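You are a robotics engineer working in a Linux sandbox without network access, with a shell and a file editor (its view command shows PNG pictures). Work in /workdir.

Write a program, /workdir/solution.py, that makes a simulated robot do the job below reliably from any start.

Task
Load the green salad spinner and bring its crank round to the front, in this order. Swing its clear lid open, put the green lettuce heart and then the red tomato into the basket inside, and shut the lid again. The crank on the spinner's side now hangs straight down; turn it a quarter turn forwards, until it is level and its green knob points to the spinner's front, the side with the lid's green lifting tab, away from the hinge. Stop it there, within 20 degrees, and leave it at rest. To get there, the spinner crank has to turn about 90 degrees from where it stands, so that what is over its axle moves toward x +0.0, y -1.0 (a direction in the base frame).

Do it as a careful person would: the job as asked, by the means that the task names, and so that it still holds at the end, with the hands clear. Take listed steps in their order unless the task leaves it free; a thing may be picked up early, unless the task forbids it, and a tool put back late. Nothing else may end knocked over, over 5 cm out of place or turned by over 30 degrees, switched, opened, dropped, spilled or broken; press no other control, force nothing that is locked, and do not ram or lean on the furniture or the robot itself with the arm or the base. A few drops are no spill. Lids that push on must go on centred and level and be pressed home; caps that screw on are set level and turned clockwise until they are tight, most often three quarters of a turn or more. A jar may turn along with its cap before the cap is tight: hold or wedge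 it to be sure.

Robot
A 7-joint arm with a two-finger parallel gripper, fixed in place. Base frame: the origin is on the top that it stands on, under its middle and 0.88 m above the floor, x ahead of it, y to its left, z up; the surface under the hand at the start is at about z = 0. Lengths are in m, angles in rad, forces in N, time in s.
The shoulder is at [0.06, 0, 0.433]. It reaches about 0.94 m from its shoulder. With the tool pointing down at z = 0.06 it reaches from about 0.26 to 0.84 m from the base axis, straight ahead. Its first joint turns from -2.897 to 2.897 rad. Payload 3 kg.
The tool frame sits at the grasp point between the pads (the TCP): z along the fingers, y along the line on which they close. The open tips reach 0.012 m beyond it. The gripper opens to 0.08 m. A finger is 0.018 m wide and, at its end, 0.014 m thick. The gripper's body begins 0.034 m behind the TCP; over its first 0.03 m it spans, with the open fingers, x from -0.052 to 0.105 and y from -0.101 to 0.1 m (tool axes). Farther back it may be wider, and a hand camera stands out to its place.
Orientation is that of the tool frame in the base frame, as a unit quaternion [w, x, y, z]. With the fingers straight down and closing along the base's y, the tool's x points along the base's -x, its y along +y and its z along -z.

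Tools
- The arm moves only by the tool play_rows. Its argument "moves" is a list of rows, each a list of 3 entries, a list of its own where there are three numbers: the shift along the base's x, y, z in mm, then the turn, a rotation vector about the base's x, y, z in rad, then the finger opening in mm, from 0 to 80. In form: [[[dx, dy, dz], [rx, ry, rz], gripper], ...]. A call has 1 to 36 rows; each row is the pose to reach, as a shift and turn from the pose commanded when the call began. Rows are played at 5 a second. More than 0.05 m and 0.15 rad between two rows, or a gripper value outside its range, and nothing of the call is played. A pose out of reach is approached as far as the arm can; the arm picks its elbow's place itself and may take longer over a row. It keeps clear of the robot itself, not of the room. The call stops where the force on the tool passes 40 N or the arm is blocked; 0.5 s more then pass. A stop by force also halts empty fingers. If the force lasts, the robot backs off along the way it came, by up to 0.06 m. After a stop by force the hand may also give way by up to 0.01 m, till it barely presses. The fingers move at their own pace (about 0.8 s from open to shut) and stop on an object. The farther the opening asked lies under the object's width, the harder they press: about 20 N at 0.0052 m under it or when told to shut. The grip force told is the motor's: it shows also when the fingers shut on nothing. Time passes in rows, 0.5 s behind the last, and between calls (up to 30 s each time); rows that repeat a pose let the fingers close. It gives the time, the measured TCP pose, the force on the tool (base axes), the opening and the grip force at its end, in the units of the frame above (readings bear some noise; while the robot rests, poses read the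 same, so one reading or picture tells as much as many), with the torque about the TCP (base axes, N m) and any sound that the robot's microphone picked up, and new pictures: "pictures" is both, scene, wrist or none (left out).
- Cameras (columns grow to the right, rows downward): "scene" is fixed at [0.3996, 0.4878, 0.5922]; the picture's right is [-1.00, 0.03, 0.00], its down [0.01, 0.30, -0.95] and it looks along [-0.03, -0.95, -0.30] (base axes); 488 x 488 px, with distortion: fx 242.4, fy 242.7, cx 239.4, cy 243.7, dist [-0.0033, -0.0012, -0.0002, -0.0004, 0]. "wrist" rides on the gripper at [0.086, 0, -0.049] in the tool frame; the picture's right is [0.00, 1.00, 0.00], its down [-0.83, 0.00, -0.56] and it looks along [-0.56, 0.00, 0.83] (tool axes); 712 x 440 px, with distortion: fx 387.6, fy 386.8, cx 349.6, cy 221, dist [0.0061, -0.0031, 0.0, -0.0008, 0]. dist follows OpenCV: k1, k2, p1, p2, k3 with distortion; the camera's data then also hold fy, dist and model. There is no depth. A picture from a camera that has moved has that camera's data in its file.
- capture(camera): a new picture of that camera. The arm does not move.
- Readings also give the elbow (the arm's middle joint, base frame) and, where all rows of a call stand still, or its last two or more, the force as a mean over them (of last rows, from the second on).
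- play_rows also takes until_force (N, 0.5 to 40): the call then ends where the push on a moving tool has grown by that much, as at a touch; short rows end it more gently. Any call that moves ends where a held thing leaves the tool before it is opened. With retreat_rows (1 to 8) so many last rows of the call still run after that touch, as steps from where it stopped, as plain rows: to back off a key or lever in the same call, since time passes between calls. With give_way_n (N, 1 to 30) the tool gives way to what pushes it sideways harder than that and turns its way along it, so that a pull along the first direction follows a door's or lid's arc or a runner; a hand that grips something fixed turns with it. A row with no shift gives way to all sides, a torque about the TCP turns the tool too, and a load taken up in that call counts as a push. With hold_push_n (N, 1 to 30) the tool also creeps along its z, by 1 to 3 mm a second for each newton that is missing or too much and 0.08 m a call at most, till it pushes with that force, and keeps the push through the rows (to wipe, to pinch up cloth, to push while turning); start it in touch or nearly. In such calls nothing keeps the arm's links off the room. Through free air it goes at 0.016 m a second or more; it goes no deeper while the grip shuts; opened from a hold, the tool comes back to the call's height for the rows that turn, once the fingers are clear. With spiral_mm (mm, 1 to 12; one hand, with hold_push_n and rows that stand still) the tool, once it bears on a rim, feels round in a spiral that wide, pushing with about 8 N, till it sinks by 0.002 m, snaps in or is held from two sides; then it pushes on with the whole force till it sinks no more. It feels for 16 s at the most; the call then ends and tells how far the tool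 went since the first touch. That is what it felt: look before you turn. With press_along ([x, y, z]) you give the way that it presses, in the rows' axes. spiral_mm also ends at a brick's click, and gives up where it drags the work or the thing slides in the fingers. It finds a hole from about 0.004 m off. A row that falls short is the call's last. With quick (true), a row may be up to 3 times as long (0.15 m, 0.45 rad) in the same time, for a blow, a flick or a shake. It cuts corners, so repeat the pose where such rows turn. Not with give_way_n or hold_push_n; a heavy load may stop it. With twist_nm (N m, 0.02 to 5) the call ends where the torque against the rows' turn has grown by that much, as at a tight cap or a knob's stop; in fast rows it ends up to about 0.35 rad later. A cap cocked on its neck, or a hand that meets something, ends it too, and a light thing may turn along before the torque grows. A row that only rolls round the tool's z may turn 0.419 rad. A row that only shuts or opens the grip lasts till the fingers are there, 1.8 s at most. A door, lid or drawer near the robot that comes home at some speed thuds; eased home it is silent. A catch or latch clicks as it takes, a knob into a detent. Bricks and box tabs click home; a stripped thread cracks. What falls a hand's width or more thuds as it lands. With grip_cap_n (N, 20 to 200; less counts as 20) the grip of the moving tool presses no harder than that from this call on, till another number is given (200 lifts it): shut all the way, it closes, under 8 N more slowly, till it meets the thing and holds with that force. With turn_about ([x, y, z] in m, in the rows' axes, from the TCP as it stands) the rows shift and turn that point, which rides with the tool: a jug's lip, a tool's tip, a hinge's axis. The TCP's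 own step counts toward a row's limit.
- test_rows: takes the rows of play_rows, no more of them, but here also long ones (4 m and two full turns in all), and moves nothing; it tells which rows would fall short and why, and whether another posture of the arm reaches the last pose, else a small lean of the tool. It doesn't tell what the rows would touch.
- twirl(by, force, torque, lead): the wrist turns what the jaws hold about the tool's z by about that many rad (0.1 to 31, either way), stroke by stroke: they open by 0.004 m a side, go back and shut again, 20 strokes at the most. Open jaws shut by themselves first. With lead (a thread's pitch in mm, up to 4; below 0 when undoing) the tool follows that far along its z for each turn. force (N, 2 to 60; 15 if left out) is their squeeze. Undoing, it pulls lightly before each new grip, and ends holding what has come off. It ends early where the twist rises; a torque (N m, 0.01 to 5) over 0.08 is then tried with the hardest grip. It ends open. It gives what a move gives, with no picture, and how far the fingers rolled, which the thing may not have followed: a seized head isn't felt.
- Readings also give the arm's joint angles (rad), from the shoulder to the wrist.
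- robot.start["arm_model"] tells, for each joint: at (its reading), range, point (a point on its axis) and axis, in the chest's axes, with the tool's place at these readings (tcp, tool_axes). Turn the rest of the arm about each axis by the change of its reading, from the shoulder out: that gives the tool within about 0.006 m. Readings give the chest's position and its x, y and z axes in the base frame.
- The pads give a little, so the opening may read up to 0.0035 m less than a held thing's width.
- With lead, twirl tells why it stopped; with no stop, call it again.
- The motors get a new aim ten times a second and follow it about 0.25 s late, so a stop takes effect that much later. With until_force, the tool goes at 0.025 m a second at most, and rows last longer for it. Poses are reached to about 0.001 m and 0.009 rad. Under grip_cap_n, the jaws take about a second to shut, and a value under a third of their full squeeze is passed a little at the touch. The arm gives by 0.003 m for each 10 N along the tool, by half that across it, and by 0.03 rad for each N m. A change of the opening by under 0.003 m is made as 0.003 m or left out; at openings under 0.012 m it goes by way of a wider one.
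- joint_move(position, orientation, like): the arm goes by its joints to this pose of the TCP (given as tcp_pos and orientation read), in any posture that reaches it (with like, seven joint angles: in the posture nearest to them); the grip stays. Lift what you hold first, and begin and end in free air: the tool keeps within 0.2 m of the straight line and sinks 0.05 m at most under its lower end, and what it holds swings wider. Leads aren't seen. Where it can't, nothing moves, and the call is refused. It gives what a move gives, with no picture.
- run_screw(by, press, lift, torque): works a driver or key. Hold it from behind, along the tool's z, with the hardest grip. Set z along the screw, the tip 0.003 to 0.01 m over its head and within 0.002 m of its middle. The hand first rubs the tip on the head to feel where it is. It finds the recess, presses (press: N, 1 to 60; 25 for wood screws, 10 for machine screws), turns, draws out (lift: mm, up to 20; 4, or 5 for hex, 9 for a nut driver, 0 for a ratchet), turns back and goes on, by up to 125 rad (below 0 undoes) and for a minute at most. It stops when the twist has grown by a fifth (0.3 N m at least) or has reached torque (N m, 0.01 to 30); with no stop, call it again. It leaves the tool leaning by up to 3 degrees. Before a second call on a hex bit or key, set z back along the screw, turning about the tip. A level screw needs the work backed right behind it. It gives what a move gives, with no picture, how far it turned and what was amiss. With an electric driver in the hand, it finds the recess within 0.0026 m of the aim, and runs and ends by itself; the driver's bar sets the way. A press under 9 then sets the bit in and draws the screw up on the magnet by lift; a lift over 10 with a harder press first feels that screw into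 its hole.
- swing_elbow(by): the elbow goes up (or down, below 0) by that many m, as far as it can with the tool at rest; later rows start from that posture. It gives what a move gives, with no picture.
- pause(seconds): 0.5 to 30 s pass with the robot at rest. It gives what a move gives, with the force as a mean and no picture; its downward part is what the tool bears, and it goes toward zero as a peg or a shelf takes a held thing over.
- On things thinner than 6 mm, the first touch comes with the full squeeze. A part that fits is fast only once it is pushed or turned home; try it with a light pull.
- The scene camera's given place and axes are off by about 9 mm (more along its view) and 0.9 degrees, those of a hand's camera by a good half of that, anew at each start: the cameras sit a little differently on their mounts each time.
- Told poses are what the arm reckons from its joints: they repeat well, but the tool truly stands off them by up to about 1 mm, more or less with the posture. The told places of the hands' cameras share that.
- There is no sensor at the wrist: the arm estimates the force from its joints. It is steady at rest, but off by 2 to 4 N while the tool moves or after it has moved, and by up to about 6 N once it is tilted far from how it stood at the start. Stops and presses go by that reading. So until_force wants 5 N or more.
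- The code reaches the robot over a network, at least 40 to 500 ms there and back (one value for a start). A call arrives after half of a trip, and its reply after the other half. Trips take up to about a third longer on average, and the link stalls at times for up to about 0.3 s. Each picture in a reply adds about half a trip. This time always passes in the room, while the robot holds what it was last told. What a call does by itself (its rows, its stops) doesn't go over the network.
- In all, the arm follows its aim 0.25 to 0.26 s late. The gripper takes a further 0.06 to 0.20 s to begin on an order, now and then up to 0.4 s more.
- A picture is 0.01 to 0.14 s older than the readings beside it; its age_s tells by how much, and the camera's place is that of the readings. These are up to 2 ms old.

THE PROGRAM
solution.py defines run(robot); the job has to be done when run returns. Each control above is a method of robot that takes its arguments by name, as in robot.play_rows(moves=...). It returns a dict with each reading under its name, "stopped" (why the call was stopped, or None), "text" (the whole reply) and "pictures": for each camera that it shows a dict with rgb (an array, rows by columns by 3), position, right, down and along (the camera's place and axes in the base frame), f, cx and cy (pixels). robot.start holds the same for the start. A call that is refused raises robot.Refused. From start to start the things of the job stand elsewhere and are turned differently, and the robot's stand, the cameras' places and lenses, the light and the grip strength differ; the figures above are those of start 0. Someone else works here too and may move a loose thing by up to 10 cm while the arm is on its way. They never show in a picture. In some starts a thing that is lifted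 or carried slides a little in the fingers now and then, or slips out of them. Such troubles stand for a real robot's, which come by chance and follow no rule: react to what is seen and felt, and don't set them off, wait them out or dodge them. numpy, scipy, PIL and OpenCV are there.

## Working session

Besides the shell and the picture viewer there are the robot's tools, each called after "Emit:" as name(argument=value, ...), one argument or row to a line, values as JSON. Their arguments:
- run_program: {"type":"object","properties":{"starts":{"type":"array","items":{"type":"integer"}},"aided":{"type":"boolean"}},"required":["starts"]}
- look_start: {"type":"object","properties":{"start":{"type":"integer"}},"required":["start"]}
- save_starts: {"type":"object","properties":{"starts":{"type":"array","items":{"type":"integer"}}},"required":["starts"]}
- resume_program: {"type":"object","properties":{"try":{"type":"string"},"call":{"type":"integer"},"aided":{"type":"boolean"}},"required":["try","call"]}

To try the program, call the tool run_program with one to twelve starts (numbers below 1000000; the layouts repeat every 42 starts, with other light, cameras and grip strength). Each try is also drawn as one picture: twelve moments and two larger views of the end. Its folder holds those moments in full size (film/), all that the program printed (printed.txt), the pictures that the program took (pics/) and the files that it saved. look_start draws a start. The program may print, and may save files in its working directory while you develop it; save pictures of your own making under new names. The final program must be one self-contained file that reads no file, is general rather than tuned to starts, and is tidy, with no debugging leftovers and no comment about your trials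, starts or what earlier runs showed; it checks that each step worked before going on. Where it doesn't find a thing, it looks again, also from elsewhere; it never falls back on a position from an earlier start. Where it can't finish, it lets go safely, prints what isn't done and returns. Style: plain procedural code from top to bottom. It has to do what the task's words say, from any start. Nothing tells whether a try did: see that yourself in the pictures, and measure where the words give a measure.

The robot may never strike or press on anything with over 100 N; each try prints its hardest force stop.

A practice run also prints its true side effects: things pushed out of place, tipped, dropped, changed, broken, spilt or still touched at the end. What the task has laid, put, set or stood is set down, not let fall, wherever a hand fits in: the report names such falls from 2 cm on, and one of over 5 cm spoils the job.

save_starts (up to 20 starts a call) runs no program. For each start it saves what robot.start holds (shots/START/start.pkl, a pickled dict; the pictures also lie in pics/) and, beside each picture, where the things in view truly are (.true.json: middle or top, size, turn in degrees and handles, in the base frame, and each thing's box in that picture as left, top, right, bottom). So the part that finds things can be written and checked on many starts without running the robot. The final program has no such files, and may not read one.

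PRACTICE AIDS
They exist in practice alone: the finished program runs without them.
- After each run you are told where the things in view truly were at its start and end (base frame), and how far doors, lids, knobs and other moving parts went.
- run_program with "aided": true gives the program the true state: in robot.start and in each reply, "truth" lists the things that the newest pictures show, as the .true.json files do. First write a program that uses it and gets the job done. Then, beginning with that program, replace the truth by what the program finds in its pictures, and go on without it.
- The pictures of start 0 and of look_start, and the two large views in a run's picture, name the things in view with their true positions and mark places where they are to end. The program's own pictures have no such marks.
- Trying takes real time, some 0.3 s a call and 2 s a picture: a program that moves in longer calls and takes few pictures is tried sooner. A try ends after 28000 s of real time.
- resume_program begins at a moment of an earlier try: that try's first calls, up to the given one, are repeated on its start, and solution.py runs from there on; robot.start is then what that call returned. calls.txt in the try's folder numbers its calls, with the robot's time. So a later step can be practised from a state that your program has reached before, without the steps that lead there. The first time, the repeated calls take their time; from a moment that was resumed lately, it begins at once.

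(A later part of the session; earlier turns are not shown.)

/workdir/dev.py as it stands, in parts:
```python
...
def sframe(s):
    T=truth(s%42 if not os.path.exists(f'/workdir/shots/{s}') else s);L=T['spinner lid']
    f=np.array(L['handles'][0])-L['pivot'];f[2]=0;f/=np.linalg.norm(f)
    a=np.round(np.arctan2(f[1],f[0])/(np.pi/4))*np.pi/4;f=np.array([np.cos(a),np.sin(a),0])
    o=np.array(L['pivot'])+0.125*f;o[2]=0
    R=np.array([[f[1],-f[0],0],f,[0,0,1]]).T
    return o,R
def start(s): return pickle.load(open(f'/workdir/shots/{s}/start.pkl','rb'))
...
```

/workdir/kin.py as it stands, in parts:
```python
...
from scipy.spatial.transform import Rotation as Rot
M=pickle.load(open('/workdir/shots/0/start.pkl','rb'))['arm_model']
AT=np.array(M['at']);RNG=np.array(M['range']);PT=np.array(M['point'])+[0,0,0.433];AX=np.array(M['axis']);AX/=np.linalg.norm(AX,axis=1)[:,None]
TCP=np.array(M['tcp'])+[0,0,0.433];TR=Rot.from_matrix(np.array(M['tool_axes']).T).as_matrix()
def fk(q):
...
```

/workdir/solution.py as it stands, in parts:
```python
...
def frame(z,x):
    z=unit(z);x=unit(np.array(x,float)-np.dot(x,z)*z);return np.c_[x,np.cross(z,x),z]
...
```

View /workdir/my/a.png

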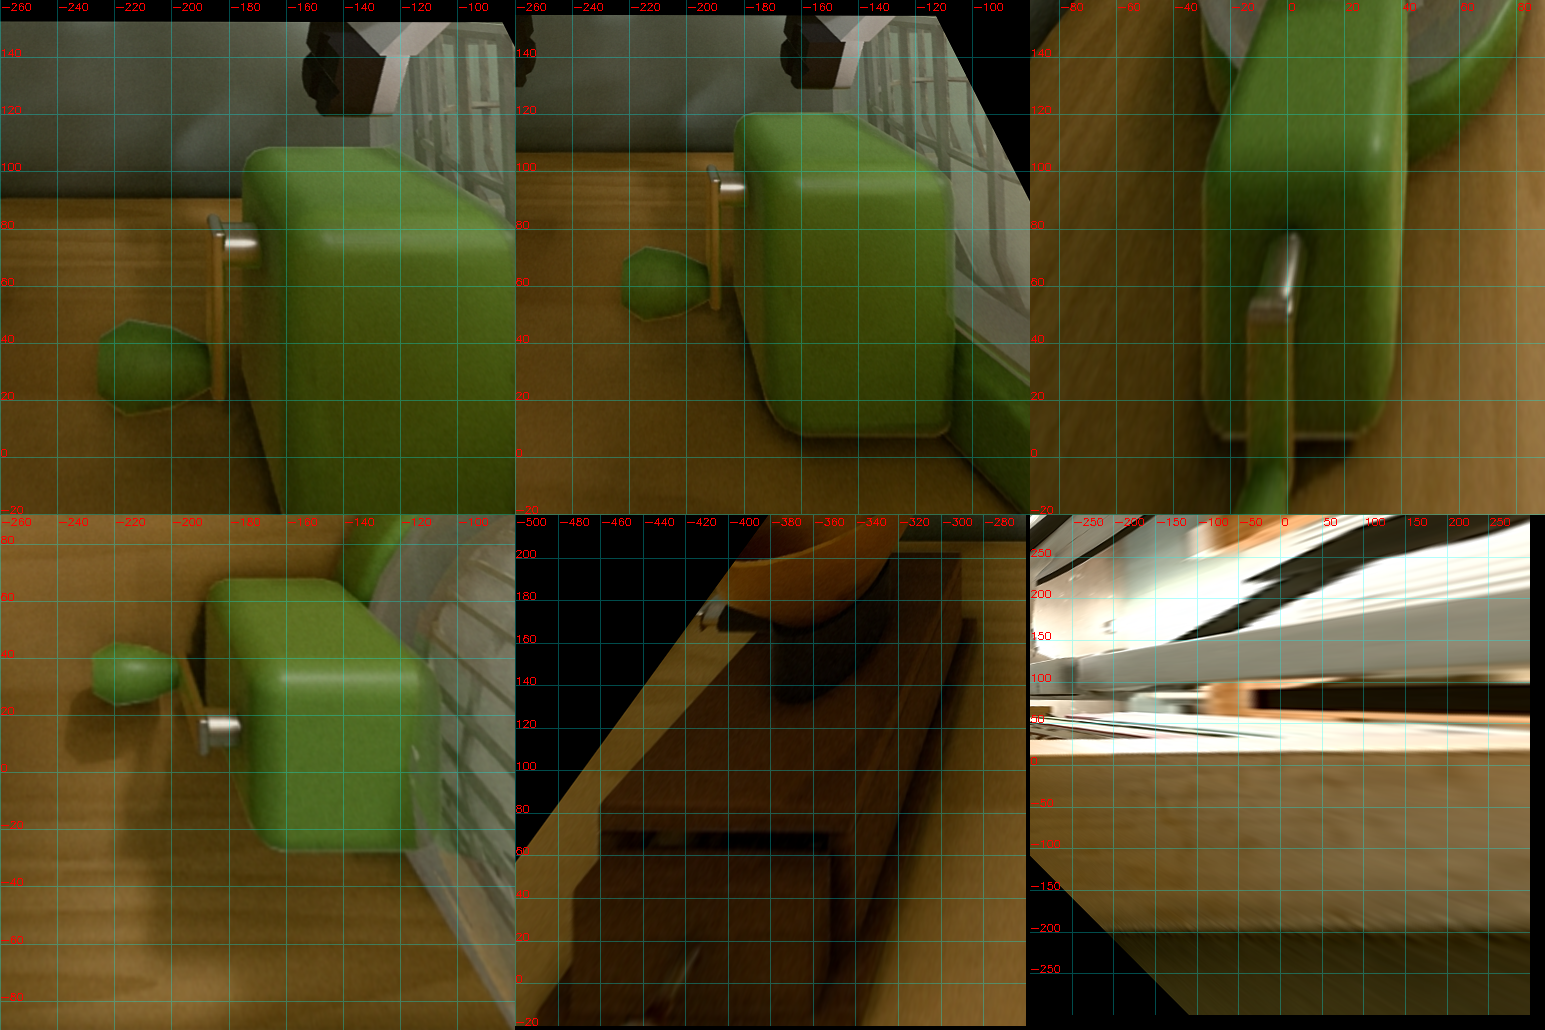

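```bash
cd /workdir
mkdir -p src; cat > src/10_model.py <<'E'
"""Open the salad spinner, load the lettuce heart and the tomato, shut it, turn its crank to the front.

Spinner frame: the origin is on the counter under the middle of the lid, its y points to the lifting
tab, its z up, and the crank is on its -x side. A pose is a pair (position, rotation matrix).
"""
import itertools

import cv2
import numpy as np
from scipy.optimize import least_squares
from scipy.spatial.transform import Rotation

UP = np.array([0.0, 0.0, 1.0])

# The spinner's own measures, in its frame.
HINGE = np.array([0.0, -0.125, 0.165])
LID_RADIUS = 0.12
LID_OPEN = np.radians(100)
TAB_GRIP = np.array([0.0, 0.135, 0.166])
TAB_WIDTH = 0.06
AXLE = np.array([-0.214, 0.0, 0.074])
CRANK_RADIUS = 0.042
BASKET_FLOOR = 0.049

# Room that the arm keeps out of, as (lower corner, upper corner).
AROUND_SPINNER = [
    ((-2, -2, -1), (2, 2, 0)),                       # counter
    ((-2, -1, 0), (2, -0.2, 2)),                     # wall
    ((-2, -0.2, 0.645), (2, 0.025, 2)),              # shelves
    ((-2, -0.2, 0), (-0.34, 0.05, 0.195)),           # appliances beside the crank
    ((0.19, -0.2, 0), (2, 0.125, 0.24)),             # appliances on the other side
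    ((0.23, -0.2, 0), (2, 0.05, 0.58)),
    ((-0.17, -0.035, 0), (-0.1, 0.035, 0.097)),      # gearbox
    ((-0.187, -0.007, 0.02), (-0.17, 0.007, 0.081)), # crank arm
]
SHUT_TAB = ((-0.03, 0.11, 0.16), (0.03, 0.146, 0.17))
OPEN_LID = ((-0.12, -0.2, 0.16), (0.12, -0.12, 0.44))
COUNTER_THINGS = ((-2, -2, 0), (2, 2, 0.11))
ROBOT_STAND = [
    ((-0.195, -0.133, 0.075), (0.156, 0.222, 0.102)),  # plate
    ((-0.1, -0.1, 0), (0.12, 0.12, 0.1)),              # pedestal
    ((-0.1, -0.095, 0.1), (0.11, 0.095, 0.19)),        # foot
    ((-0.215, 0.115, 0.1), (-0.125, 0.205, 2)),        # post
]


# ---------------------------------------------------------------- geometry

def unit(v):
    v = np.asarray(v, float)
    return v / np.linalg.norm(v, axis=-1, keepdims=True)


def turn(axis, angle):
    """Rotation matrix of an angle about an axis."""
    return Rotation.from_rotvec(np.multiply.outer(angle, unit(axis))).as_matrix()


def turn_between(a, b):
    """Rotation vector that takes orientation a to orientation b."""
    return Rotation.from_matrix(b @ np.swapaxes(a, -1, -2)).as_rotvec()


def hand_down(heading, pitch=0.0, roll=0.0):
    """Fingers down with the camera toward a heading; pitch raises the camera, roll one end of the hand."""
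    down = np.diag([1.0, -1.0, -1.0])
    return turn(UP, heading) @ down @ turn((0, 1, 0), pitch) @ turn((1, 0, 0), roll)


def subdivide(poses, step, angle):
    """Poses after the first, along straight legs, at most a step and an angle apart."""
    fine = []
    for (p0, r0), (p1, r1) in zip(poses, poses[1:]):
        w = turn_between(r0, r1)
        n = max(1, int(np.ceil(max(np.linalg.norm(p1 - p0) / step, np.linalg.norm(w) / angle))))
        fine += [(p0 + (p1 - p0) * s, Rotation.from_rotvec(w * s).as_matrix() @ r0)
                 for s in np.arange(1, n + 1) / n]
    return fine


def spinner_frame(place):
    """Origin and axes of the spinner for its place (x, y, yaw)."""
    return np.array([place[0], place[1], 0.0]), turn(UP, place[2])


def from_spinner(place, points):
    origin, axes = spinner_frame(place)
    return np.asarray(points, float) @ axes.T + origin


def to_spinner(place, points):
    origin, axes = spinner_frame(place)
    return (np.asarray(points, float) - origin) @ axes


def spinner_pose(place, point, rotation):
    return from_spinner(place, point), turn(UP, place[2]) @ rotation


def on_lid(points, angle):
    """Where points of the shut lid are when it is open by an angle."""
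    return (np.asarray(points, float) - HINGE) @ turn((1, 0, 0), angle).T + HINGE


def knob_at(angle):
    """Middle of the knob with the crank turned forwards by an angle from hanging down."""
    return AXLE + CRANK_RADIUS * np.array([0.0, np.sin(angle), -np.cos(angle)])


def lattice(*axes):
    return np.array(list(itertools.product(*axes)), float)


# ---------------------------------------------------------------- arm and clearance

def hand_balls(opening, held=0.0):
    """Balls (x, y, z, radius) that cover the gripper in the tool frame, and a held thing."""
    along = np.linspace(-0.093, 0.093, 11)
    half = opening / 2
    balls = [lattice((-0.011, 0.011), along, (-0.042, -0.06), (0.008,)),
             lattice((-0.013, 0.013), along[1:-1:2], (-0.08, -0.1), (0.014,)),
             lattice((-0.01, 0.01), along[[0, -1]], (-0.08, -0.102), (0.009,)),
             lattice((-0.046, -0.034), (-0.011, 0.011), (-0.048, -0.072), (0.006,)),
             [(0.089, 0, -0.054, 0.019), (0.055, 0, -0.074, 0.01), (0, 0, -0.135, 0.048)],
             lattice((-0.022, 0.022), (-0.07,), (-0.13,), (0.022,)),
             lattice((0,), (-half - 0.007, half + 0.007), (0.004, -0.008), (0.009,)),
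             lattice((0,), (-half - 0.016, half + 0.016), (-0.024,), (0.012,))]
    if held:
        balls.append([(0, 0, 0.01, held)])
    return np.vstack(balls)


def forward(arm, joints):
    """TCP, tool axes, joint points and joint axes for rows of joint angles."""
    rotation = np.tile(np.eye(3), (len(joints), 1, 1))
    shift = np.zeros((len(joints), 3))
    points, axes = [], []
    for i in range(7):
        points.append(rotation @ arm["point"][i] + shift)
        axes.append(rotation @ arm["axis"][i])
        rotation = rotation @ turn(arm["axis"][i], joints[:, i] - arm["at"][i])
        shift = points[-1] - rotation @ arm["point"][i]
    return rotation @ arm["tcp"] + shift, rotation @ arm["tool"], np.stack(points, 1), np.stack(axes, 1)


def settle(arm, joints, pose, rounds):
    """Least joint changes toward a pose, as the arm itself makes them; also the error that is left."""
    for _ in range(rounds + 1):
        tcp, tool, points, axes = forward(arm, joints)
        error = np.hstack([pose[0] - tcp, 0.3 * turn_between(tool, pose[1])])
        settled = joints
        jacobian = np.concatenate([np.cross(axes, tcp[:, None] - points), 0.3 * axes], 2)
        normal = np.swapaxes(jacobian, 1, 2) @ jacobian + 1e-4 * np.eye(6)
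        step = (jacobian @ np.linalg.solve(normal, error[..., None]))[..., 0]
        step *= 0.4 / np.maximum(0.4, np.abs(step).max(1, keepdims=True))
        joints = np.clip(joints + step, arm["range"][:, 0], arm["range"][:, 1])
    return settled, np.linalg.norm(error, axis=1)


def box_distance(points, boxes):
    nearest = np.full(points.shape[:-1], np.inf)
    for low, high in boxes:
        outside = np.maximum(np.subtract(low, points), points - high)
        distance = np.linalg.norm(np.maximum(outside, 0), axis=-1) + np.minimum(outside.max(-1), 0)
        nearest = np.minimum(nearest, distance)
    return nearest


def post_distance(points, middle, radius, top):
    radial = np.linalg.norm(points[..., :2] - middle[:2], axis=-1) - radius
    above = points[..., 2] - top
    return np.hypot(np.maximum(radial, 0), np.maximum(above, 0)) + np.minimum(np.maximum(radial, above), 0)


def room_distance(job, points, extra=()):
    """Distance from points to the furniture, the spinner and the robot's stand."""
    nearest = box_distance(points, ROBOT_STAND)
    if job["place"] is None:
        return np.minimum(nearest, points[..., 2] - 0.25)
    local = to_spinner(job["place"], points)
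    nearest = np.minimum(nearest, box_distance(local, AROUND_SPINNER + list(extra)))
    return np.minimum(nearest, post_distance(local, np.zeros(3), LID_RADIUS, 0.169))


def hand_clearance(job, tcp, tool, balls, extra=()):
    """Least room round the gripper for rows of poses."""
    points = tcp[:, None] + balls[:, :3] @ np.swapaxes(tool, 1, 2)
    column = post_distance(points, job["arm"]["point"][0], 0.075, 0.5)
    return (np.minimum(room_distance(job, points, extra), column) - balls[:, 3]).min(1)


def arm_clearance(job, joints, extra=()):
    """Least room round the links from the upper arm to the wrist, for rows of joint angles."""
    _, tool, p, a = forward(job["arm"], joints)
    shoulder, elbow, wrist, head = p[:, 1], p[:, 3], p[:, 5], p[:, 6]
    upper = [(shoulder + 0.18 * a[:, 2], 0.07), (shoulder + 0.28 * a[:, 2], 0.07),
             (elbow + 0.055 * a[:, 3], 0.065), (elbow - 0.055 * a[:, 3], 0.065),
             (wrist - 0.34 * a[:, 4], 0.068), (wrist - 0.26 * a[:, 4], 0.065)]
    lower = [(wrist - 0.18 * a[:, 4] - 0.045 * a[:, 5], 0.055), (wrist - 0.1 * a[:, 4] - 0.075 * a[:, 5], 0.045),
             (wrist - 0.075 * a[:, 5], 0.058), (wrist, 0.06), (head + 0.025 * tool[:, :, 2], 0.052),
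             (head - 0.04 * tool[:, :, 2], 0.055)]
    points = np.stack([ball[0] for ball in upper + lower], 1)
    radii = np.array([ball[1] for ball in upper + lower])
    room = room_distance(job, points, list(extra) + [COUNTER_THINGS]) - radii
    near = points[:, len(upper):]
    body = [post_distance(near, job["arm"]["point"][0], 0.06, 0.45)]
    body += [np.linalg.norm(near - (shoulder + s * a[:, 1])[:, None], axis=2) - 0.06 for s in (-0.06, 0.06)]
    return np.minimum(room.min(1), (np.min(body, 0) - radii[len(upper):]).min(1))


def plan_posture(job, poses, extra=()):
    """The posture at the first pose from which the arm best follows all the poses, and its cost."""
    arm = job["arm"]
    bearing = np.arctan2(*(poses[0][0] - arm["point"][0])[1::-1])
    seeds = [(bearing - swing, lean, swing, 2.3, 0, 1.2, roll)
             for swing, lean, roll in lattice(np.linspace(-1.2, 1.2, 7), (-0.7, 0.3), (-2.9, -0.8, 1.3))]
    joints, error = settle(arm, np.vstack([seeds, job["joints"]]), poses[0], 30)
    first = joints = joints[error < 0.001]
    if not len(first):
        return None, np.inf
    track, fault = [joints], np.zeros(len(joints))
    for pose in subdivide(poses, 0.03, 0.1):
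        joints, error = settle(arm, joints, pose, 3)
        fault += (error > 0.002) + (np.abs(joints - track[-1]).max(1) > 0.35)
        track.append(joints)
    track = np.array(track)
    room = arm_clearance(job, track.reshape(-1, 7), extra).reshape(len(track), -1).min(0)
    slack = np.minimum(track - arm["range"][:, 0], arm["range"][:, 1] - track).min((0, 2))
    cost = (40 * np.maximum(0.06 - room, 0) + 6 * np.maximum(0.3 - slack, 0)
            + 0.3 * np.abs(track[..., 2]).max(0) + 0.1 * np.abs(track[..., 4]).max(0)
            + 0.1 * np.linalg.norm(first - job["joints"], axis=1))
    cost[(fault > 0) | (room < 0.012) | (slack < 0.04)] = np.inf
    return first[np.argmin(cost)], cost.min()


def read_arm(start):
    """The arm's model in the base frame."""
    model = start["arm_model"]
    origin, axes = np.array(start["chest position"]), np.array(start["chest axes"])
    return {"at": np.array(model["at"]), "range": np.array(model["range"]),
            "point": np.array(model["point"]) @ axes + origin, "axis": unit(np.array(model["axis"]) @ axes),
            "tcp": np.array(model["tcp"]) @ axes + origin,
            "tool": Rotation.from_matrix((np.array(model["tool_axes"]) @ axes).T).as_matrix()}
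E
cat > offl.py <<'E'
import glob,time,dev
exec(open('/workdir/src/10_model.py').read())
np.set_printoptions(precision=2,suppress=True,linewidth=200)
def mkjob(s):
    st=dev.start(s);o,R=dev.sframe(s)
    return dict(arm=read_arm(st),joints=np.array(st['joint angles']),place=np.array([o[0],o[1],np.arctan2(R[1,0],R[0,0])]),lid=0.0)
LAY=[0,1,9,10,17,27,39]
E
python3 - <<'E'
from offl import *
print(hand_down(0,0.3))
def tabpose(job,th,a,above,back=0):
    R=hand_down(-np.pi/2,a) if above else hand_down(np.pi/2,-a)
    return spinner_pose(job['place'],on_lid(TAB_GRIP,th)-back*R[:,2],R)
for s in LAY:
    job=mkjob(s);print('start',s,job['place'])
    for above in(1,0):
        for a0,a1 in((0,70),(15,70),(30,70),(45,70),(30,85),(45,85),(30,60)):
            A=np.radians([a0,a1])
            ps=[tabpose(job,0,A[0],above,0.08)]+[tabpose(job,t*LID_OPEN,A[0]+(A[1]-A[0])*min(1,t*1.3),above) for t in np.linspace(0,1,15)]+[tabpose(job,LID_OPEN,A[1],above,0.08)]
            t=time.time();q,c=plan_posture(job,ps)
            h=hand_clearance(job,np.array([p for p,_ in ps]),np.array([r for _,r in ps]),hand_balls(0.08)).min()
            print('  ',above,a0,a1,q,round(c,2),round(h,3),round(time.time()-t,2))
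E
```

```text
[[ 0.96  0.    0.3 ]
 [ 0.   -1.    0.  ]
 [ 0.3   0.   -0.96]]
start 0 [ 0.28 -0.48 -0.  ]
   1 0 70 [ 0.04 -0.1  -1.07  2.69 -0.18  0.5  -2.45] inf 0.014 0.08
   1 15 70 [-0.51 -0.11 -0.56  2.83 -0.81  0.26 -1.87] inf 0.013 0.07
   1 30 70 [-1.45 -0.1   0.42  2.81 -1.69  0.23 -0.95] inf 0.012 0.08
   1 45 70 [ 0.07 -0.15 -0.92  2.88 -2.03  0.66 -0.53] inf 0.011 0.07
   1 30 85 [-1.01 -0.09 -0.02  2.81 -1.69  0.27 -0.96] 2.22 0.012 0.08
   1 45 85 [-0.68 -0.09 -0.15  2.87 -2.03  0.57 -0.47] 2.57 0.011 0.07
   1 30 60 [-1.45 -0.1   0.42  2.81 -1.69  0.23 -0.95] inf 0.012 0.08
   0 0 70 [-0.32 -0.06 -0.7   2.7  -0.08  0.49  0.63] inf 0.014 0.07
   0 15 70 [-1.03 -0.1  -0.01  2.84 -0.66  0.22  1.16] inf 0.013 0.07
   0 30 70 [-2.23 -0.39  1.59  3.01  0.23 -0.18  0.75] inf 0.012 0.06
   0 45 70 [-2.51 -0.55  2.2   3.01  0.72 -0.51  0.69] inf 0.011 0.06
   0 30 85 [-2.23 -0.39  1.59  3.01  0.23 -0.18  0.75] inf 0.012 0.06
   0 45 85 [-2.51 -0.55  2.2   3.01  0.72 -0.51  0.69] inf 0.011 0.06
   0 30 60 [-2.23 -0.39  1.59  3.01  0.23 -0.18  0.75] inf 0.012 0.06
start 1 [ 0.23 -0.48 -0.  ]
   1 0 70 [-0.19 -0.18 -0.98  2.77 -0.32  0.5  -2.45] inf 0.014 0.07
   1 15 70 [-0.76 -0.18 -0.46  2.91 -0.87  0.22 -1.96] inf 0.013 0.07
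   1 30 70 [-0.07 -0.38 -1.15  2.91 -1.87  0.51 -1.09] inf 0.012 0.06
   1 45 70 [-0.11 -0.27 -0.93  2.98 -2.2   0.69 -0.57] inf 0.011 0.06
   1 30 85 [-1.2  -0.15  0.02  2.86 -1.9   0.2  -0.89] 2.53 0.012 0.06
   1 45 85 [-0.97 -0.16 -0.    2.95 -2.22  0.52 -0.4 ] 3.02 0.011 0.06
   1 30 60 [-0.07 -0.38 -1.15  2.91 -1.87  0.51 -1.09] inf 0.012 0.06
   0 0 70 [-0.52 -0.13 -0.63  2.77 -0.17  0.48  0.58] inf 0.014 0.07
   0 15 70 [-1.28 -0.17  0.12  2.94 -0.58  0.15  0.97] inf 0.013 0.07
   0 30 70 [-2.35 -0.18  1.73  3.04  0.85 -0.34  0.12] inf 0.012 0.05
   0 45 70 [-0.49 -0.19 -0.51  2.96 -2.21  0.59 -3.61] inf 0.011 0.06
   0 30 85 [-2.35 -0.18  1.73  3.04  0.85 -0.34  0.12] inf 0.012 0.06
   0 45 85 [-1.38 -0.17  0.43  2.94 -2.24  0.47 -3.48] 3.16 0.011 0.05
   0 30 60 [-2.35 -0.18  1.73  3.04  0.85 -0.34  0.12] inf 0.012 0.06
start 9 [ 0.33 -0.48 -0.  ]
   1 0 70 [-0.03  0.04 -0.87  2.61  0.06  0.51 -2.52] 3.29 0.014 0.07
   1 15 70 [-0.03 -0.04 -0.9   2.74 -0.72  0.29 -1.83] 3.14 0.013 0.08
   1 30 70 [-0.83 -0.03 -0.06  2.73 -1.53  0.32 -1.01] inf 0.012 0.08
   1 45 70 [-2.22 -0.82  1.81  2.96 -0.09 -0.28 -1.7 ] inf 0.011 0.07
   1 30 85 [-0.83 -0.03 -0.06  2.73 -1.53  0.32 -1.01] 1.77 0.012 0.08
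   1 45 85 [-0.43 -0.01 -0.28  2.77 -1.88  0.6  -0.52] 1.92 0.011 0.08
   1 30 60 [-0.83 -0.03 -0.06  2.73 -1.53  0.32 -1.01] inf 0.012 0.08
   0 0 70 [-0.09  0.03 -0.81  2.61  0.05  0.51  0.63] 3.34 0.014 0.07
   0 15 70 [-0.04 -0.04 -0.89  2.74 -0.72  0.29  1.31] 3.26 0.013 0.07
   0 30 70 [ 0.86  0.45 -1.34  2.87  0.56 -0.07  0.6 ] 3.19 0.012 0.06
   0 45 70 [ 0.87  0.73 -1.16  2.94  0.42 -0.29  1.03] 3.23 0.011 0.06
   0 30 85 [ 0.86  0.45 -1.34  2.87  0.56 -0.07  0.6 ] inf 0.012 0.06
   0 45 85 [ 0.87  0.73 -1.16  2.94  0.42 -0.29  1.03] inf 0.011 0.07
   0 30 60 [ 0.86  0.45 -1.34  2.87  0.56 -0.07  0.6 ] 2.94 0.012 0.06
start 10 [ 0.48 -0.12  1.57]
   1 0 70 [ 0.39 -0.5  -1.    2.96 -0.77  0.62 -3.02] inf 0.014 0.07
   1 15 70 None inf 0.013 0.01
   1 30 70 [-2.8   0.5   1.63  2.99 -2.32  0.02 -2.04] 4.01 0.012 0.05
   1 45 70 [ 0.26 -0.94 -2.04  3.03 -2.65  0.14 -2.36] inf 0.011 0.05
   1 30 85 [ 0.32 -0.53 -1.54  3.01 -2.24  0.04 -2.16] inf 0.012 0.05
   1 45 85 [ 0.26 -0.94 -2.04  3.03 -2.65  0.14 -2.36] inf 0.011 0.05
   1 30 60 [ 0.32 -0.53 -1.54  3.01 -2.24  0.04 -2.16] inf 0.012 0.05
   0 0 70 [-0.42 -0.33  0.02  3.01  0.02  0.47 -0.41] inf 0.014 0.09
   0 15 70 None inf 0.013 0.01
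   0 30 70 [ 0.32 -0.53 -1.54  3.01 -2.25  0.04  0.99] inf 0.012 0.04
   0 45 70 [ 0.32 -0.87 -1.9   2.99 -2.86  0.1   1.17] inf 0.011 0.05
   0 30 85 [ 0.32 -0.53 -1.54  3.01 -2.25  0.04  0.99] inf 0.012 0.05
   0 45 85 [ 0.32 -0.87 -1.9   2.99 -2.86  0.1   1.17] inf 0.011 0.05
   0 30 60 [ 0.32 -0.53 -1.54  3.01 -2.25  0.04  0.99] inf 0.012 0.04
start 17 [0.48 0.28 1.57]
   1 0 70 [ 1.68 -0.12 -0.94  2.72 -0.2   0.49 -2.22] inf 0.014 0.07
   1 15 70 [ 1.18 -0.13 -0.42  2.83 -0.79  0.33 -1.65] inf 0.013 0.07
   1 30 70 [ 0.65 -0.12  0.19  2.83 -1.42  0.37 -0.96] inf 0.012 0.07
   1 45 70 [-0.38 -0.81  1.53  2.91 -1.09 -0.08 -0.78] inf 0.011 0.08
   1 30 85 [ 1.53 -0.15 -0.69  2.83 -1.48  0.47 -0.93] 2.58 0.012 0.07
   1 45 85 [ 1.9  -0.1  -0.85  2.85 -1.72  0.74 -0.53] 2.7 0.011 0.08
   1 30 60 [ 0.65 -0.12  0.19  2.83 -1.42  0.37 -0.96] inf 0.012 0.07
   0 0 70 [ 1.34 -0.09 -0.59  2.73 -0.1   0.49  0.85] inf 0.014 0.07
   0 15 70 [ 0.65 -0.12  0.13  2.85 -0.64  0.28  1.39] inf 0.013 0.07
   0 30 70 [-0.35 -0.5   1.6   2.97  0.39  0.    0.91] inf 0.012 0.06
   0 45 70 [ 2.79  0.79 -1.24  3.    0.46 -0.11  1.19] inf 0.011 0.07
   0 30 85 [-0.35 -0.5   1.6   2.97  0.39  0.    0.91] inf 0.012 0.06
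   0 45 85 [ 2.79  0.79 -1.24  3.    0.46 -0.11  1.19] inf 0.011 0.07
   0 30 60 [-0.35 -0.5   1.6   2.97  0.39  0.    0.91] inf 0.012 0.07
start 27 [ 0.54 -0.14  0.79]
   1 0 70 [ 0.73 -0.17 -0.9   2.77 -0.28  0.5  -2.28] inf 0.014 0.07
   1 15 70 [ 0.2  -0.17 -0.38  2.89 -0.83  0.29 -1.74] inf 0.013 0.07
   1 30 70 [-0.57 -0.18  0.47  2.88 -1.55  0.25 -0.95] inf 0.012 0.07
   1 45 70 [ 0.92 -0.19 -0.82  2.93 -1.89  0.74 -0.53] inf 0.011 0.07
   1 30 85 [ 0.43 -0.18 -0.54  2.88 -1.61  0.41 -0.95] 2.81 0.012 0.07
   1 45 85 [ 0.64 -0.15 -0.53  2.93 -1.88  0.69 -0.51] 3.04 0.011 0.07
   1 30 60 [-0.57 -0.18  0.47  2.88 -1.55  0.25 -0.95] inf 0.012 0.07
   0 0 70 [-0.9  -0.16  0.83  2.77  0.25  0.49  0.49] 3.75 0.014 0.07
   0 15 70 [-0.32 -0.17  0.19  2.91 -0.6   0.23  1.24] inf 0.013 0.07
   0 30 70 [-1.23 -0.48  1.24  3.   -0.8  -0.09  1.66] inf 0.012 0.05
   0 45 70 [ 0.56 -0.14 -0.45  2.93 -1.87  0.68 -3.64] inf 0.011 0.06
   0 30 85 [-1.23 -0.48  1.24  3.   -0.8  -0.09  1.66] inf 0.012 0.05
   0 45 85 [ 0.56 -0.14 -0.45  2.93 -1.87  0.68 -3.64] inf 0.011 0.06
   0 30 60 [-1.23 -0.48  1.24  3.   -0.8  -0.09  1.66] inf 0.012 0.05
start 39 [ 0.5  -0.18  0.79]
   1 0 70 [ 0.5  -0.26 -0.82  2.85 -0.4   0.5  -2.31] inf 0.014 0.07
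   1 15 70 [-0.03 -0.25 -0.3   2.99 -0.88  0.24 -1.84] inf 0.013 0.07
   1 30 70 [ 0.71 -0.45 -1.02  2.99 -1.8   0.6  -1.04] inf 0.012 0.07
   1 45 70 [-0.1  -0.23  0.08  3.02 -2.03  0.56 -0.43] inf 0.011 0.06
   1 30 85 [-0.29 -0.24  0.03  2.96 -1.76  0.25 -0.91] 3.3 0.012 0.06
   1 45 85 [-0.87 -0.33  0.92  2.98 -2.07  0.36 -0.25] 3.9 0.011 0.06
   1 30 60 [ 0.71 -0.45 -1.02  2.99 -1.8   0.6  -1.04] inf 0.012 0.07
   0 0 70 [ 0.21 -0.21 -0.49  2.86 -0.22  0.48  0.71] inf 0.014 0.07
   0 15 70 [-0.46 -0.26  0.23  3.03 -0.49  0.17  1.03] inf 0.013 0.06
   0 30 70 [-1.3  -0.41  1.09  2.87 -1.99 -0.07 -3.65] inf 0.012 0.05
   0 45 70 [-1.22 -0.9   1.99  2.83  2.57  0.03 -0.86] 2.96 0.011 0.05
   0 30 85 [-1.3  -0.41  1.09  2.87 -1.99 -0.07 -3.65] inf 0.012 0.05
   0 45 85 [-0.93 -0.35  0.98  2.98 -2.08  0.34 -3.37] 4.17 0.011 0.05
   0 30 60 [-1.3  -0.41  1.09  2.87 -1.99 -0.07 -3.65] inf 0.012 0.05
```

```bash
cd /workdir; cat > lidsearch.py <<'E'
from offl import *
def tabpose(job,th,a,above,back=0):
    R=hand_down(-np.pi/2,a) if above else hand_down(np.pi/2,-a)
    return spinner_pose(job['place'],on_lid(TAB_GRIP,th)-back*R[:,2],R)
rng=np.random.default_rng(0)
for s in LAY:
    job=mkjob(s);arm=job['arm'];print('start',s,job['place']);out=[]
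    for above in(1,0):
      for a0 in(-30,-15,0,15,30,45,60):
        p0=tabpose(job,0,np.radians(a0),above,0.05)
        q0,e=settle(arm,rng.uniform(arm['range'][:,0],arm['range'][:,1],(300,7))*[1,0.7,0.7,1,1,1,1],p0,50);q0=q0[(e<0.001)&(np.abs(q0[:,2])<2.2)][:60]
        if not len(q0):continue
        for am in(0.3,0.6,0.9):
          for a1 in(60,75,90,105):
            T=np.linspace(0,1,21);A=np.radians(np.interp(T,[0,0.5,1],[a0,a0+am*(a1-a0),a1]))
            ps=[p0]+[tabpose(job,t*LID_OPEN,a,above) for t,a in zip(T,A)]+[tabpose(job,LID_OPEN,A[-1],above,0.06)]
            q=q0;tr=[q];bad=np.zeros(len(q))
            for p in subdivide(ps,0.03,0.1):
                q,e=settle(arm,q,p,2);bad+=e>0.002;tr.append(q)
            tr=np.array(tr);room=arm_clearance(job,tr.reshape(-1,7)).reshape(len(tr),-1).min(0)
            slack=np.minimum(tr-arm['range'][:,0],arm['range'][:,1]-tr).min((0,2));jump=np.abs(np.diff(tr,axis=0)).max((0,2))
            sc=np.minimum(np.minimum(room/0.05,slack/0.25),0.15/jump)-bad;k=np.argmax(sc)
            out.append((sc[k],above,a0,am,a1,room[k],slack[k],jump[k],tr[0,k],tr[-1,k]))
    out.sort(key=lambda o:-o[0])
    for o in out[:3]+[o for o in out if abs(o[8][2])<1.0][:2]:print('  ',np.array(o[:8]),o[8],o[9])
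E
time python3 lidsearch.py
```

```text
start 0 [ 0.28 -0.48 -0.  ]
   [ 0.7   0.   60.    0.3  90.    0.04  0.25  0.18] [ 0.68  0.54 -1.23  2.78 -2.14  0.54 -2.97] [ 0.14  0.37 -1.29  2.28 -2.52  0.76 -3.23]
   [  0.7    0.    60.     0.3  105.     0.04   0.25   0.16] [ 0.68  0.54 -1.23  2.78 -2.14  0.54 -2.97] [ 0.09  0.62 -1.19  2.32 -2.44  1.06 -3.02]
   [ 0.7   0.   60.    0.6  90.    0.04  0.25  0.16] [ 0.68  0.54 -1.23  2.78 -2.14  0.54 -2.97] [ 0.16  0.4  -1.31  2.28 -2.52  0.74 -3.2 ]
   [  0.65   0.    45.     0.9  105.     0.03   0.17   0.18] [ 0.08  0.07 -0.94  2.78 -2.15  0.53 -3.47] [-0.06  0.46 -1.02  2.33 -2.5   1.17 -3.14]
   [ 0.65  1.   45.    0.3  90.    0.03  0.25  0.21] [ 0.07  0.06 -0.92  2.78 -2.15  0.54 -0.34] [ 0.08  0.31 -1.22  2.29 -2.53  0.8  -0.14]
start 1 [ 0.23 -0.48 -0.  ]
   [ 0.67  1.   60.    0.3  90.    0.04  0.17  0.18] [ 0.7   0.56 -1.28  2.87 -2.32  0.56  0.34] [ 0.17  0.34 -1.4   2.35 -2.66  0.78 -0.  ]
   [  0.67   1.    60.     0.3  105.     0.04   0.17   0.18] [ 0.7   0.56 -1.28  2.87 -2.32  0.56  0.34] [ 0.07  0.6  -1.24  2.39 -2.54  1.1   0.21]
   [  0.67   1.    60.     0.6  105.     0.04   0.17   0.18] [ 0.7   0.56 -1.28  2.87 -2.32  0.56  0.34] [ 0.11  0.69 -1.28  2.38 -2.51  1.06  0.27]
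   [ 0.65  1.   45.    0.3  90.    0.03  0.16  0.15] [-0.34 -0.03 -0.66  2.87 -2.33  0.57 -0.32] [-0.32  0.09 -0.89  2.38 -2.67  0.89 -0.24]
   [  0.65   1.    45.     0.3  105.     0.03   0.16   0.15] [-0.34 -0.03 -0.66  2.87 -2.33  0.57 -0.32] [-0.35  0.28 -0.82  2.42 -2.67  1.27 -0.05]
start 9 [ 0.33 -0.48 -0.  ]
   [  0.7    1.    60.     0.6  105.     0.04   0.34   0.11] [ 0.57  0.45 -1.08  2.7  -1.98  0.6  -0.03] [ 0.11  0.66 -1.14  2.23 -2.33  1.02  0.05]
   [ 0.7   1.   60.    0.9  90.    0.04  0.34  0.13] [ 0.57  0.45 -1.08  2.7  -1.98  0.6  -0.03] [ 0.14  0.46 -1.23  2.2  -2.38  0.71 -0.14]
   [  0.7    1.    60.     0.9  105.     0.04   0.34   0.11] [ 0.57  0.45 -1.08  2.7  -1.98  0.6  -0.03] [ 0.15  0.73 -1.2   2.22 -2.3   0.97  0.09]
   [ 0.7   1.   60.    0.3  90.    0.04  0.32  0.19] [ 0.34  0.32 -0.88  2.72 -1.99  0.73 -0.11] [ 0.11  0.42 -1.19  2.21 -2.39  0.74 -0.17]
   [ 0.65  1.   45.    0.3  90.    0.03  0.35  0.15] [ 0.18  0.18 -0.92  2.68 -1.98  0.47 -0.37] [ 0.08  0.39 -1.15  2.21 -2.39  0.76 -0.19]
start 10 [ 0.48 -0.12  1.57]
   [ 0.46  0.   30.    0.6  75.    0.03  0.12  0.17] [ 0.64 -0.58 -1.75  2.92 -2.47  0.13  1.26] [ 1.15 -1.22 -1.49  2.46 -2.71  0.44  1.53]
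   [ 0.43  1.    0.    0.3  75.    0.02  0.11  0.19] [-2.36  1.    1.61  2.89 -1.37  1.03 -2.66] [-1.98  1.39  1.63  2.48 -2.63  0.52 -1.83]
   [ 0.43  1.    0.    0.3  60.    0.02  0.13  0.14] [ 0.79 -1.15 -1.56  2.88 -1.44  1.17 -2.64] [ 1.17 -1.27 -1.41  2.46 -2.07  0.6  -2.16]
   [ 0.41  1.   30.    0.9  75.    0.02  0.1   0.16] [ 0.37 -0.21 -0.8   2.91  2.51  0.12  0.19] [ 0.6  -0.27 -0.84  2.45  2.74  0.42  0.11]
   [ 0.4   0.   30.    0.9  75.    0.02  0.1   0.17] [ 0.4  -0.22 -0.84  2.91  2.52  0.11 -2.98] [ 0.66 -0.29 -0.9   2.44  2.76  0.41 -3.07]
start 17 [0.48 0.28 1.57]
   [  0.7    0.    60.     0.9  105.     0.04   0.18   0.1 ] [ 1.96  0.23 -0.75  2.79 -1.8   0.85 -3.31] [ 1.72  0.39 -1.05  2.4  -2.33  1.22 -3.26]
   [  0.7    1.    60.     0.9  105.     0.04   0.24   0.11] [ 2.2   0.3  -0.97  2.78 -1.78  0.76 -0.14] [ 1.83  0.49 -1.16  2.39 -2.29  1.15 -0.06]
   [ 0.7   1.   60.    0.3  90.    0.04  0.23  0.2 ] [ 2.01  0.24 -0.79  2.79 -1.8   0.83 -0.16] [ 1.94  0.2  -1.32  2.39 -2.33  0.91 -0.33]
   [  0.7    0.    60.     0.9  105.     0.04   0.18   0.1 ] [ 1.96  0.23 -0.75  2.79 -1.8   0.85 -3.31] [ 1.72  0.39 -1.05  2.4  -2.33  1.22 -3.26]
   [  0.7    1.    60.     0.9  105.     0.04   0.24   0.11] [ 2.2   0.3  -0.97  2.78 -1.78  0.76 -0.14] [ 1.83  0.49 -1.16  2.39 -2.29  1.15 -0.06]
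start 27 [ 0.54 -0.14  0.79]
   [  0.7    1.    60.     0.9  105.     0.04   0.19   0.14] [ 1.55  0.36 -1.19  2.85 -1.94  0.68 -0.02] [ 1.06  0.6  -1.27  2.41 -2.36  1.08  0.08]
   [  0.7    1.    60.     0.3  105.     0.04   0.21   0.19] [-1.48 -0.52  1.87  2.83 -1.92  0.53  0.06] [-2.14 -0.51  1.93  2.42 -2.39  1.14  0.02]
   [  0.7    1.    60.     0.6  105.     0.04   0.21   0.16] [-1.48 -0.52  1.87  2.83 -1.92  0.53  0.06] [-2.06 -0.63  1.85  2.41 -2.35  1.06  0.1 ]
   [ 0.65  1.   45.    0.3  90.    0.03  0.19  0.15] [ 0.88 -0.   -0.81  2.85 -2.    0.63 -0.38] [ 0.92  0.07 -1.18  2.42 -2.47  0.96 -0.35]
   [  0.65   1.    45.     0.3  105.     0.03   0.19   0.15] [ 0.88 -0.   -0.81  2.85 -2.    0.63 -0.38] [ 0.8   0.33 -1.    2.44 -2.46  1.26 -0.09]
start 39 [ 0.5  -0.18  0.79]
   [  0.7    0.    60.     0.6  105.     0.04   0.25   0.13] [ 1.85  1.07 -1.23  2.78 -2.44  0.1  -2.19] [ 1.19  1.46 -1.49  2.38 -2.37  0.56 -2.34]
   [  0.7    0.    60.     0.9  105.     0.04   0.18   0.14] [-1.3  -1.03  1.89  2.8  -2.37  0.13 -2.3 ] [-1.95 -1.46  1.65  2.38 -2.37  0.56 -2.34]
   [  0.7    1.    60.     0.6  105.     0.04   0.25   0.13] [ 1.85  1.07 -1.23  2.79 -2.43  0.11  0.93] [ 1.19  1.44 -1.49  2.38 -2.37  0.57  0.79]
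   [  0.58   1.    30.     0.3  105.     0.03   0.15   0.24] [ 0.35 -0.1  -0.63  2.88 -1.97  0.32 -0.73] [ 0.44  0.16 -0.74  2.54 -2.63  1.36 -0.14]
   [ 0.58  1.   30.    0.9  90.    0.03  0.15  0.16] [-1.12 -0.11  0.87  2.85 -2.03  0.2  -0.6 ] [-1.35 -0.06  1.    2.49 -2.59  0.94 -0.29]
real	1m16.395s
user	1m14.772s
sys	0m1.682s
```

```bash
cd /workdir
python3 - <<'E'
s=open('/workdir/src/10_model.py').read()
old=s[s.index("    seeds = [(bearing - swing"):s.index("    joints, error = settle(arm, np.vstack([seeds")]
new='''    seeds = [(bearing - swing, lean, swing, 2.5, flip, 0.8, roll) for swing, lean, flip, roll
             in lattice(np.linspace(-1.5, 1.5, 7), (-0.7, 0.4), (-2, 0, 2), (-2.6, -0.8, 1))]
'''
s=s.replace(old,new)
open('/workdir/src/10_model.py','w').write(s)
E
cat > src/20_motion.py <<'E'


# ---------------------------------------------------------------- moving

def note(job, reply):
    """Keep the newest readings."""
    w, x, y, z = reply["orientation"]
    job["pose"] = (np.array(reply["tcp_pos"], float), Rotation.from_quat([x, y, z, w]).as_matrix())
    job["joints"] = np.array(reply["joint angles"], float)
    job["gap"] = reply["finger_gap"]
    job["reply"] = reply


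def as_rows(start, poses, opening):
    return [[(1000 * (p - start[0])).tolist(), turn_between(start[1], r).tolist(), 1000 * opening]
            for p, r in poses]


def follow(job, poses, opening=None, step=0.03, **options):
    """Take the tool through poses along straight legs. Tells whether it got to the last one."""
    if opening is not None:
        job["opening"] = opening
    fine = subdivide([job["aim"]] + list(poses), step, 0.1)
    for first in range(0, len(fine), 36):
        part = fine[first:first + 36]
        reply = job["robot"].play_rows(moves=as_rows(job["aim"], part, job["opening"]), **options)
        note(job, reply)
        missed = np.linalg.norm(job["pose"][0] - part[-1][0]) > 0.012
        if reply["stopped"] or missed or "fell short" in reply["text"]:
            job["aim"] = job["pose"]
            return False
        job["aim"] = part[-1]
    return True


def set_fingers(job, opening, **options):
    follow(job, [job["aim"]] * 3, opening, **options)


def leg_room(job, starts, ends, balls, extra):
    """Room round the arm and the hand along straight legs in joint space: legs by samples."""
    share = np.linspace(0, 1, 24)[:, None]
    joints = (starts[:, None] + share * (ends - starts)[:, None]).reshape(-1, 7)
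    tcp, tool, _, _ = forward(job["arm"], joints)
    room = np.minimum(hand_clearance(job, tcp, tool, balls, extra), arm_clearance(job, joints, extra))
    return room.reshape(-1, len(share))


def plan_route(job, goal, held):
    """Postures that lead to the goal in free air, or None."""
    start = job["joints"]
    balls = hand_balls(job["gap"], held)
    balls = np.vstack([balls[:60:5] + (0, 0, 0, 0.006), balls[60:]])
    extra = lid_boxes(job) + [COUNTER_THINGS]
    direct = leg_room(job, start[None], goal[None], balls, extra)[0]
    wanted_out = np.minimum(direct[0] - 0.004 + np.linspace(0, 0.12, len(direct)), 0.035)
    wanted_in = np.minimum(direct[-1] - 0.004 + np.linspace(0.12, 0, len(direct)), 0.035)
    if np.all(direct >= np.minimum(wanted_out, wanted_in)):
        return [goal]
    low, high = job["arm"]["range"].T
    chance = np.random.default_rng(0)
    for spread in (0.2, 0.35, 0.5, 0.7, 0.9, 1.2):
        vias = start + chance.uniform(0.2, 0.8, (150, 1)) * (goal - start) + chance.normal(0, spread, (150, 7))
        vias = np.clip(vias, low + 0.15, high - 0.15)
        vias = vias[np.all(leg_room(job, start[None], vias, balls, extra) >= wanted_out, 1)]
        if len(vias):
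            vias = vias[np.all(leg_room(job, vias, goal[None], balls, extra) >= wanted_in, 1)]
        if len(vias):
            length = np.linalg.norm(vias - start, axis=1) + np.linalg.norm(vias - goal, axis=1)
            return [vias[np.argmin(length)], goal]
    return None


def travel(job, goal, pose, held=0.0):
    """Go by the joints to a posture, which puts the tool at the pose. Tells whether it got there."""
    route = plan_route(job, goal, held)
    if route is None:
        return False
    stops = []
    for a, b in zip([job["joints"]] + route, route):
        count = int(np.ceil(np.abs((b - a) * (1, 1, 1, 1, 0.8, 0.8, 0.4)).max() / 0.7 + 1e-6))
        stops += list(np.linspace(a, b, count + 1)[1:])
    tcp, tool, _, _ = forward(job["arm"], np.array(stops))
    tcp[-1], tool[-1] = pose
    for joints, position, rotation in zip(stops, tcp, tool):
        x, y, z, w = Rotation.from_matrix(rotation).as_quat()
        try:
            reply = job["robot"].joint_move(position=position.tolist(), orientation=[w, x, y, z],
                                            like=joints.tolist())
        except job["robot"].Refused:
            return False
        note(job, reply)
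        job["aim"] = job["pose"] if reply["stopped"] else (position, rotation)
        if reply["stopped"]:
            return False
    return True


def lid_boxes(job):
    """The room that the lid takes as it stands."""
    return [OPEN_LID] if job["lid"] > 0.1 else [SHUT_TAB]
E
cat > dbg.py <<'E'


# ---- development only
import time as _time
def _wrap(robot):
    class W:
        start=robot.start;Refused=robot.Refused
        def __getattr__(s,n):
            f=getattr(robot,n)
            def g(**k):
                s.n=s.__dict__.get('n',0)+1
                try:r=f(**k)
                except robot.Refused as e:
                    print('#%d'%s.n,n,'REFUSED',e);raise
                if n=='test_rows':print('#%d'%s.n,n,r['text'][:200])
                elif n!='capture':
                    x=''
                    if 'like' in k:x='dlike %.2f'%np.abs(np.array(k['like'])-r['joint angles']).max()
                    odd={a:b for a,b in r.items() if a not in('stopped','text','time','tcp_pos','orientation','wrist_force','moment','finger_gap','finger_force','joint angles','elbow',"joints allow a turn about the tool's z of",'chest position','chest axes','truth','pictures')}
                    print('#%d'%s.n,n[:5],'t',r['time'],'p',r['tcp_pos'],'q',np.round(r['joint angles'],2).tolist(),'F',r['wrist_force'],'gap',r['finger_gap'],r['finger_force'],x,r['stopped'] or '',odd or '')
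                return r
            return g
    return W()
def _true(job,name):
    t=job['reply'].get('truth') or job['robot'].start['truth']
    t=t['things'] if isinstance(t,dict) else t
    return [x for x in t if x['name']==name][0]
def _trueplace(job):
    L=_true(job,'spinner lid');a=np.array(L['axis']);yaw=np.arctan2(a[1],a[0])
    o=np.array(L['pivot'])+turn(UP,yaw)@[0,0.125,0];return np.array([o[0],o[1],yaw])
def _job(robot):
    robot=_wrap(robot);job=dict(robot=robot,arm=read_arm(robot.start),lid=0.0,opening=0.08,place=None);note(job,robot.start);job['aim']=job['pose'];return job
E
cat > exp1.py <<'E'
def tabpose(job,th,a,above,back=0):
    R=hand_down(-np.pi/2,a) if above else hand_down(np.pi/2,-a)
    return spinner_pose(job['place'],on_lid(TAB_GRIP,th)-back*R[:,2],R)
def run(robot):
    job=_job(robot);robot=job['robot'];job['place']=_trueplace(job)
    p,R=job['aim'];follow(job,[(p+turn(UP,job['place'][2])@[0,0.08,0],R)])
    T=np.linspace(0,0.98,41);A=np.radians(45+45*T)
    ps=[tabpose(job,0,A[0],1,0.06)]+[tabpose(job,t*LID_OPEN,a,1) for t,a in zip(T,A)]+[tabpose(job,T[-1]*LID_OPEN,A[-1],1,0.08)]
    q,c=plan_posture(job,ps);print(q,c)
    print(travel(job,q,ps[0]));robot.capture(camera='wrist');robot.capture(camera='scene')
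    robot.test_rows(moves=as_rows(job['aim'],ps[1::2],0.08))
    follow(job,ps[1:2],step=0.01,until_force=8,pictures='wrist')
    set_fingers(job,0.0,pictures='wrist')
    for k in range(2,42,4):
        if not follow(job,ps[k:k+4],pictures='wrist'):print(job['reply']['text']);break
        print(T[k+2]*100,_true(job,'spinner lid')['now'])
        if k==6:
            set_fingers(job,0.066,pictures='wrist');print('released',_true(job,'spinner lid')['now']);set_fingers(job,0.0)
    set_fingers(job,0.08,pictures='both');print('released',_true(job,'spinner lid')['now'])
    job['lid']=LID_OPEN
    follow(job,ps[-1:],pictures='both')
    pose=spinner_pose(job['place'],(0,0,0.24),hand_down(np.pi/2))
    q,c=plan_posture(job,[pose],lid_boxes(job));print(travel(job,q,pose));robot.capture(camera='wrist');robot.capture(camera='scene')
E
cat src/10_model.py src/20_motion.py dbg.py exp1.py > solution.py
```

```text
(no output)
```

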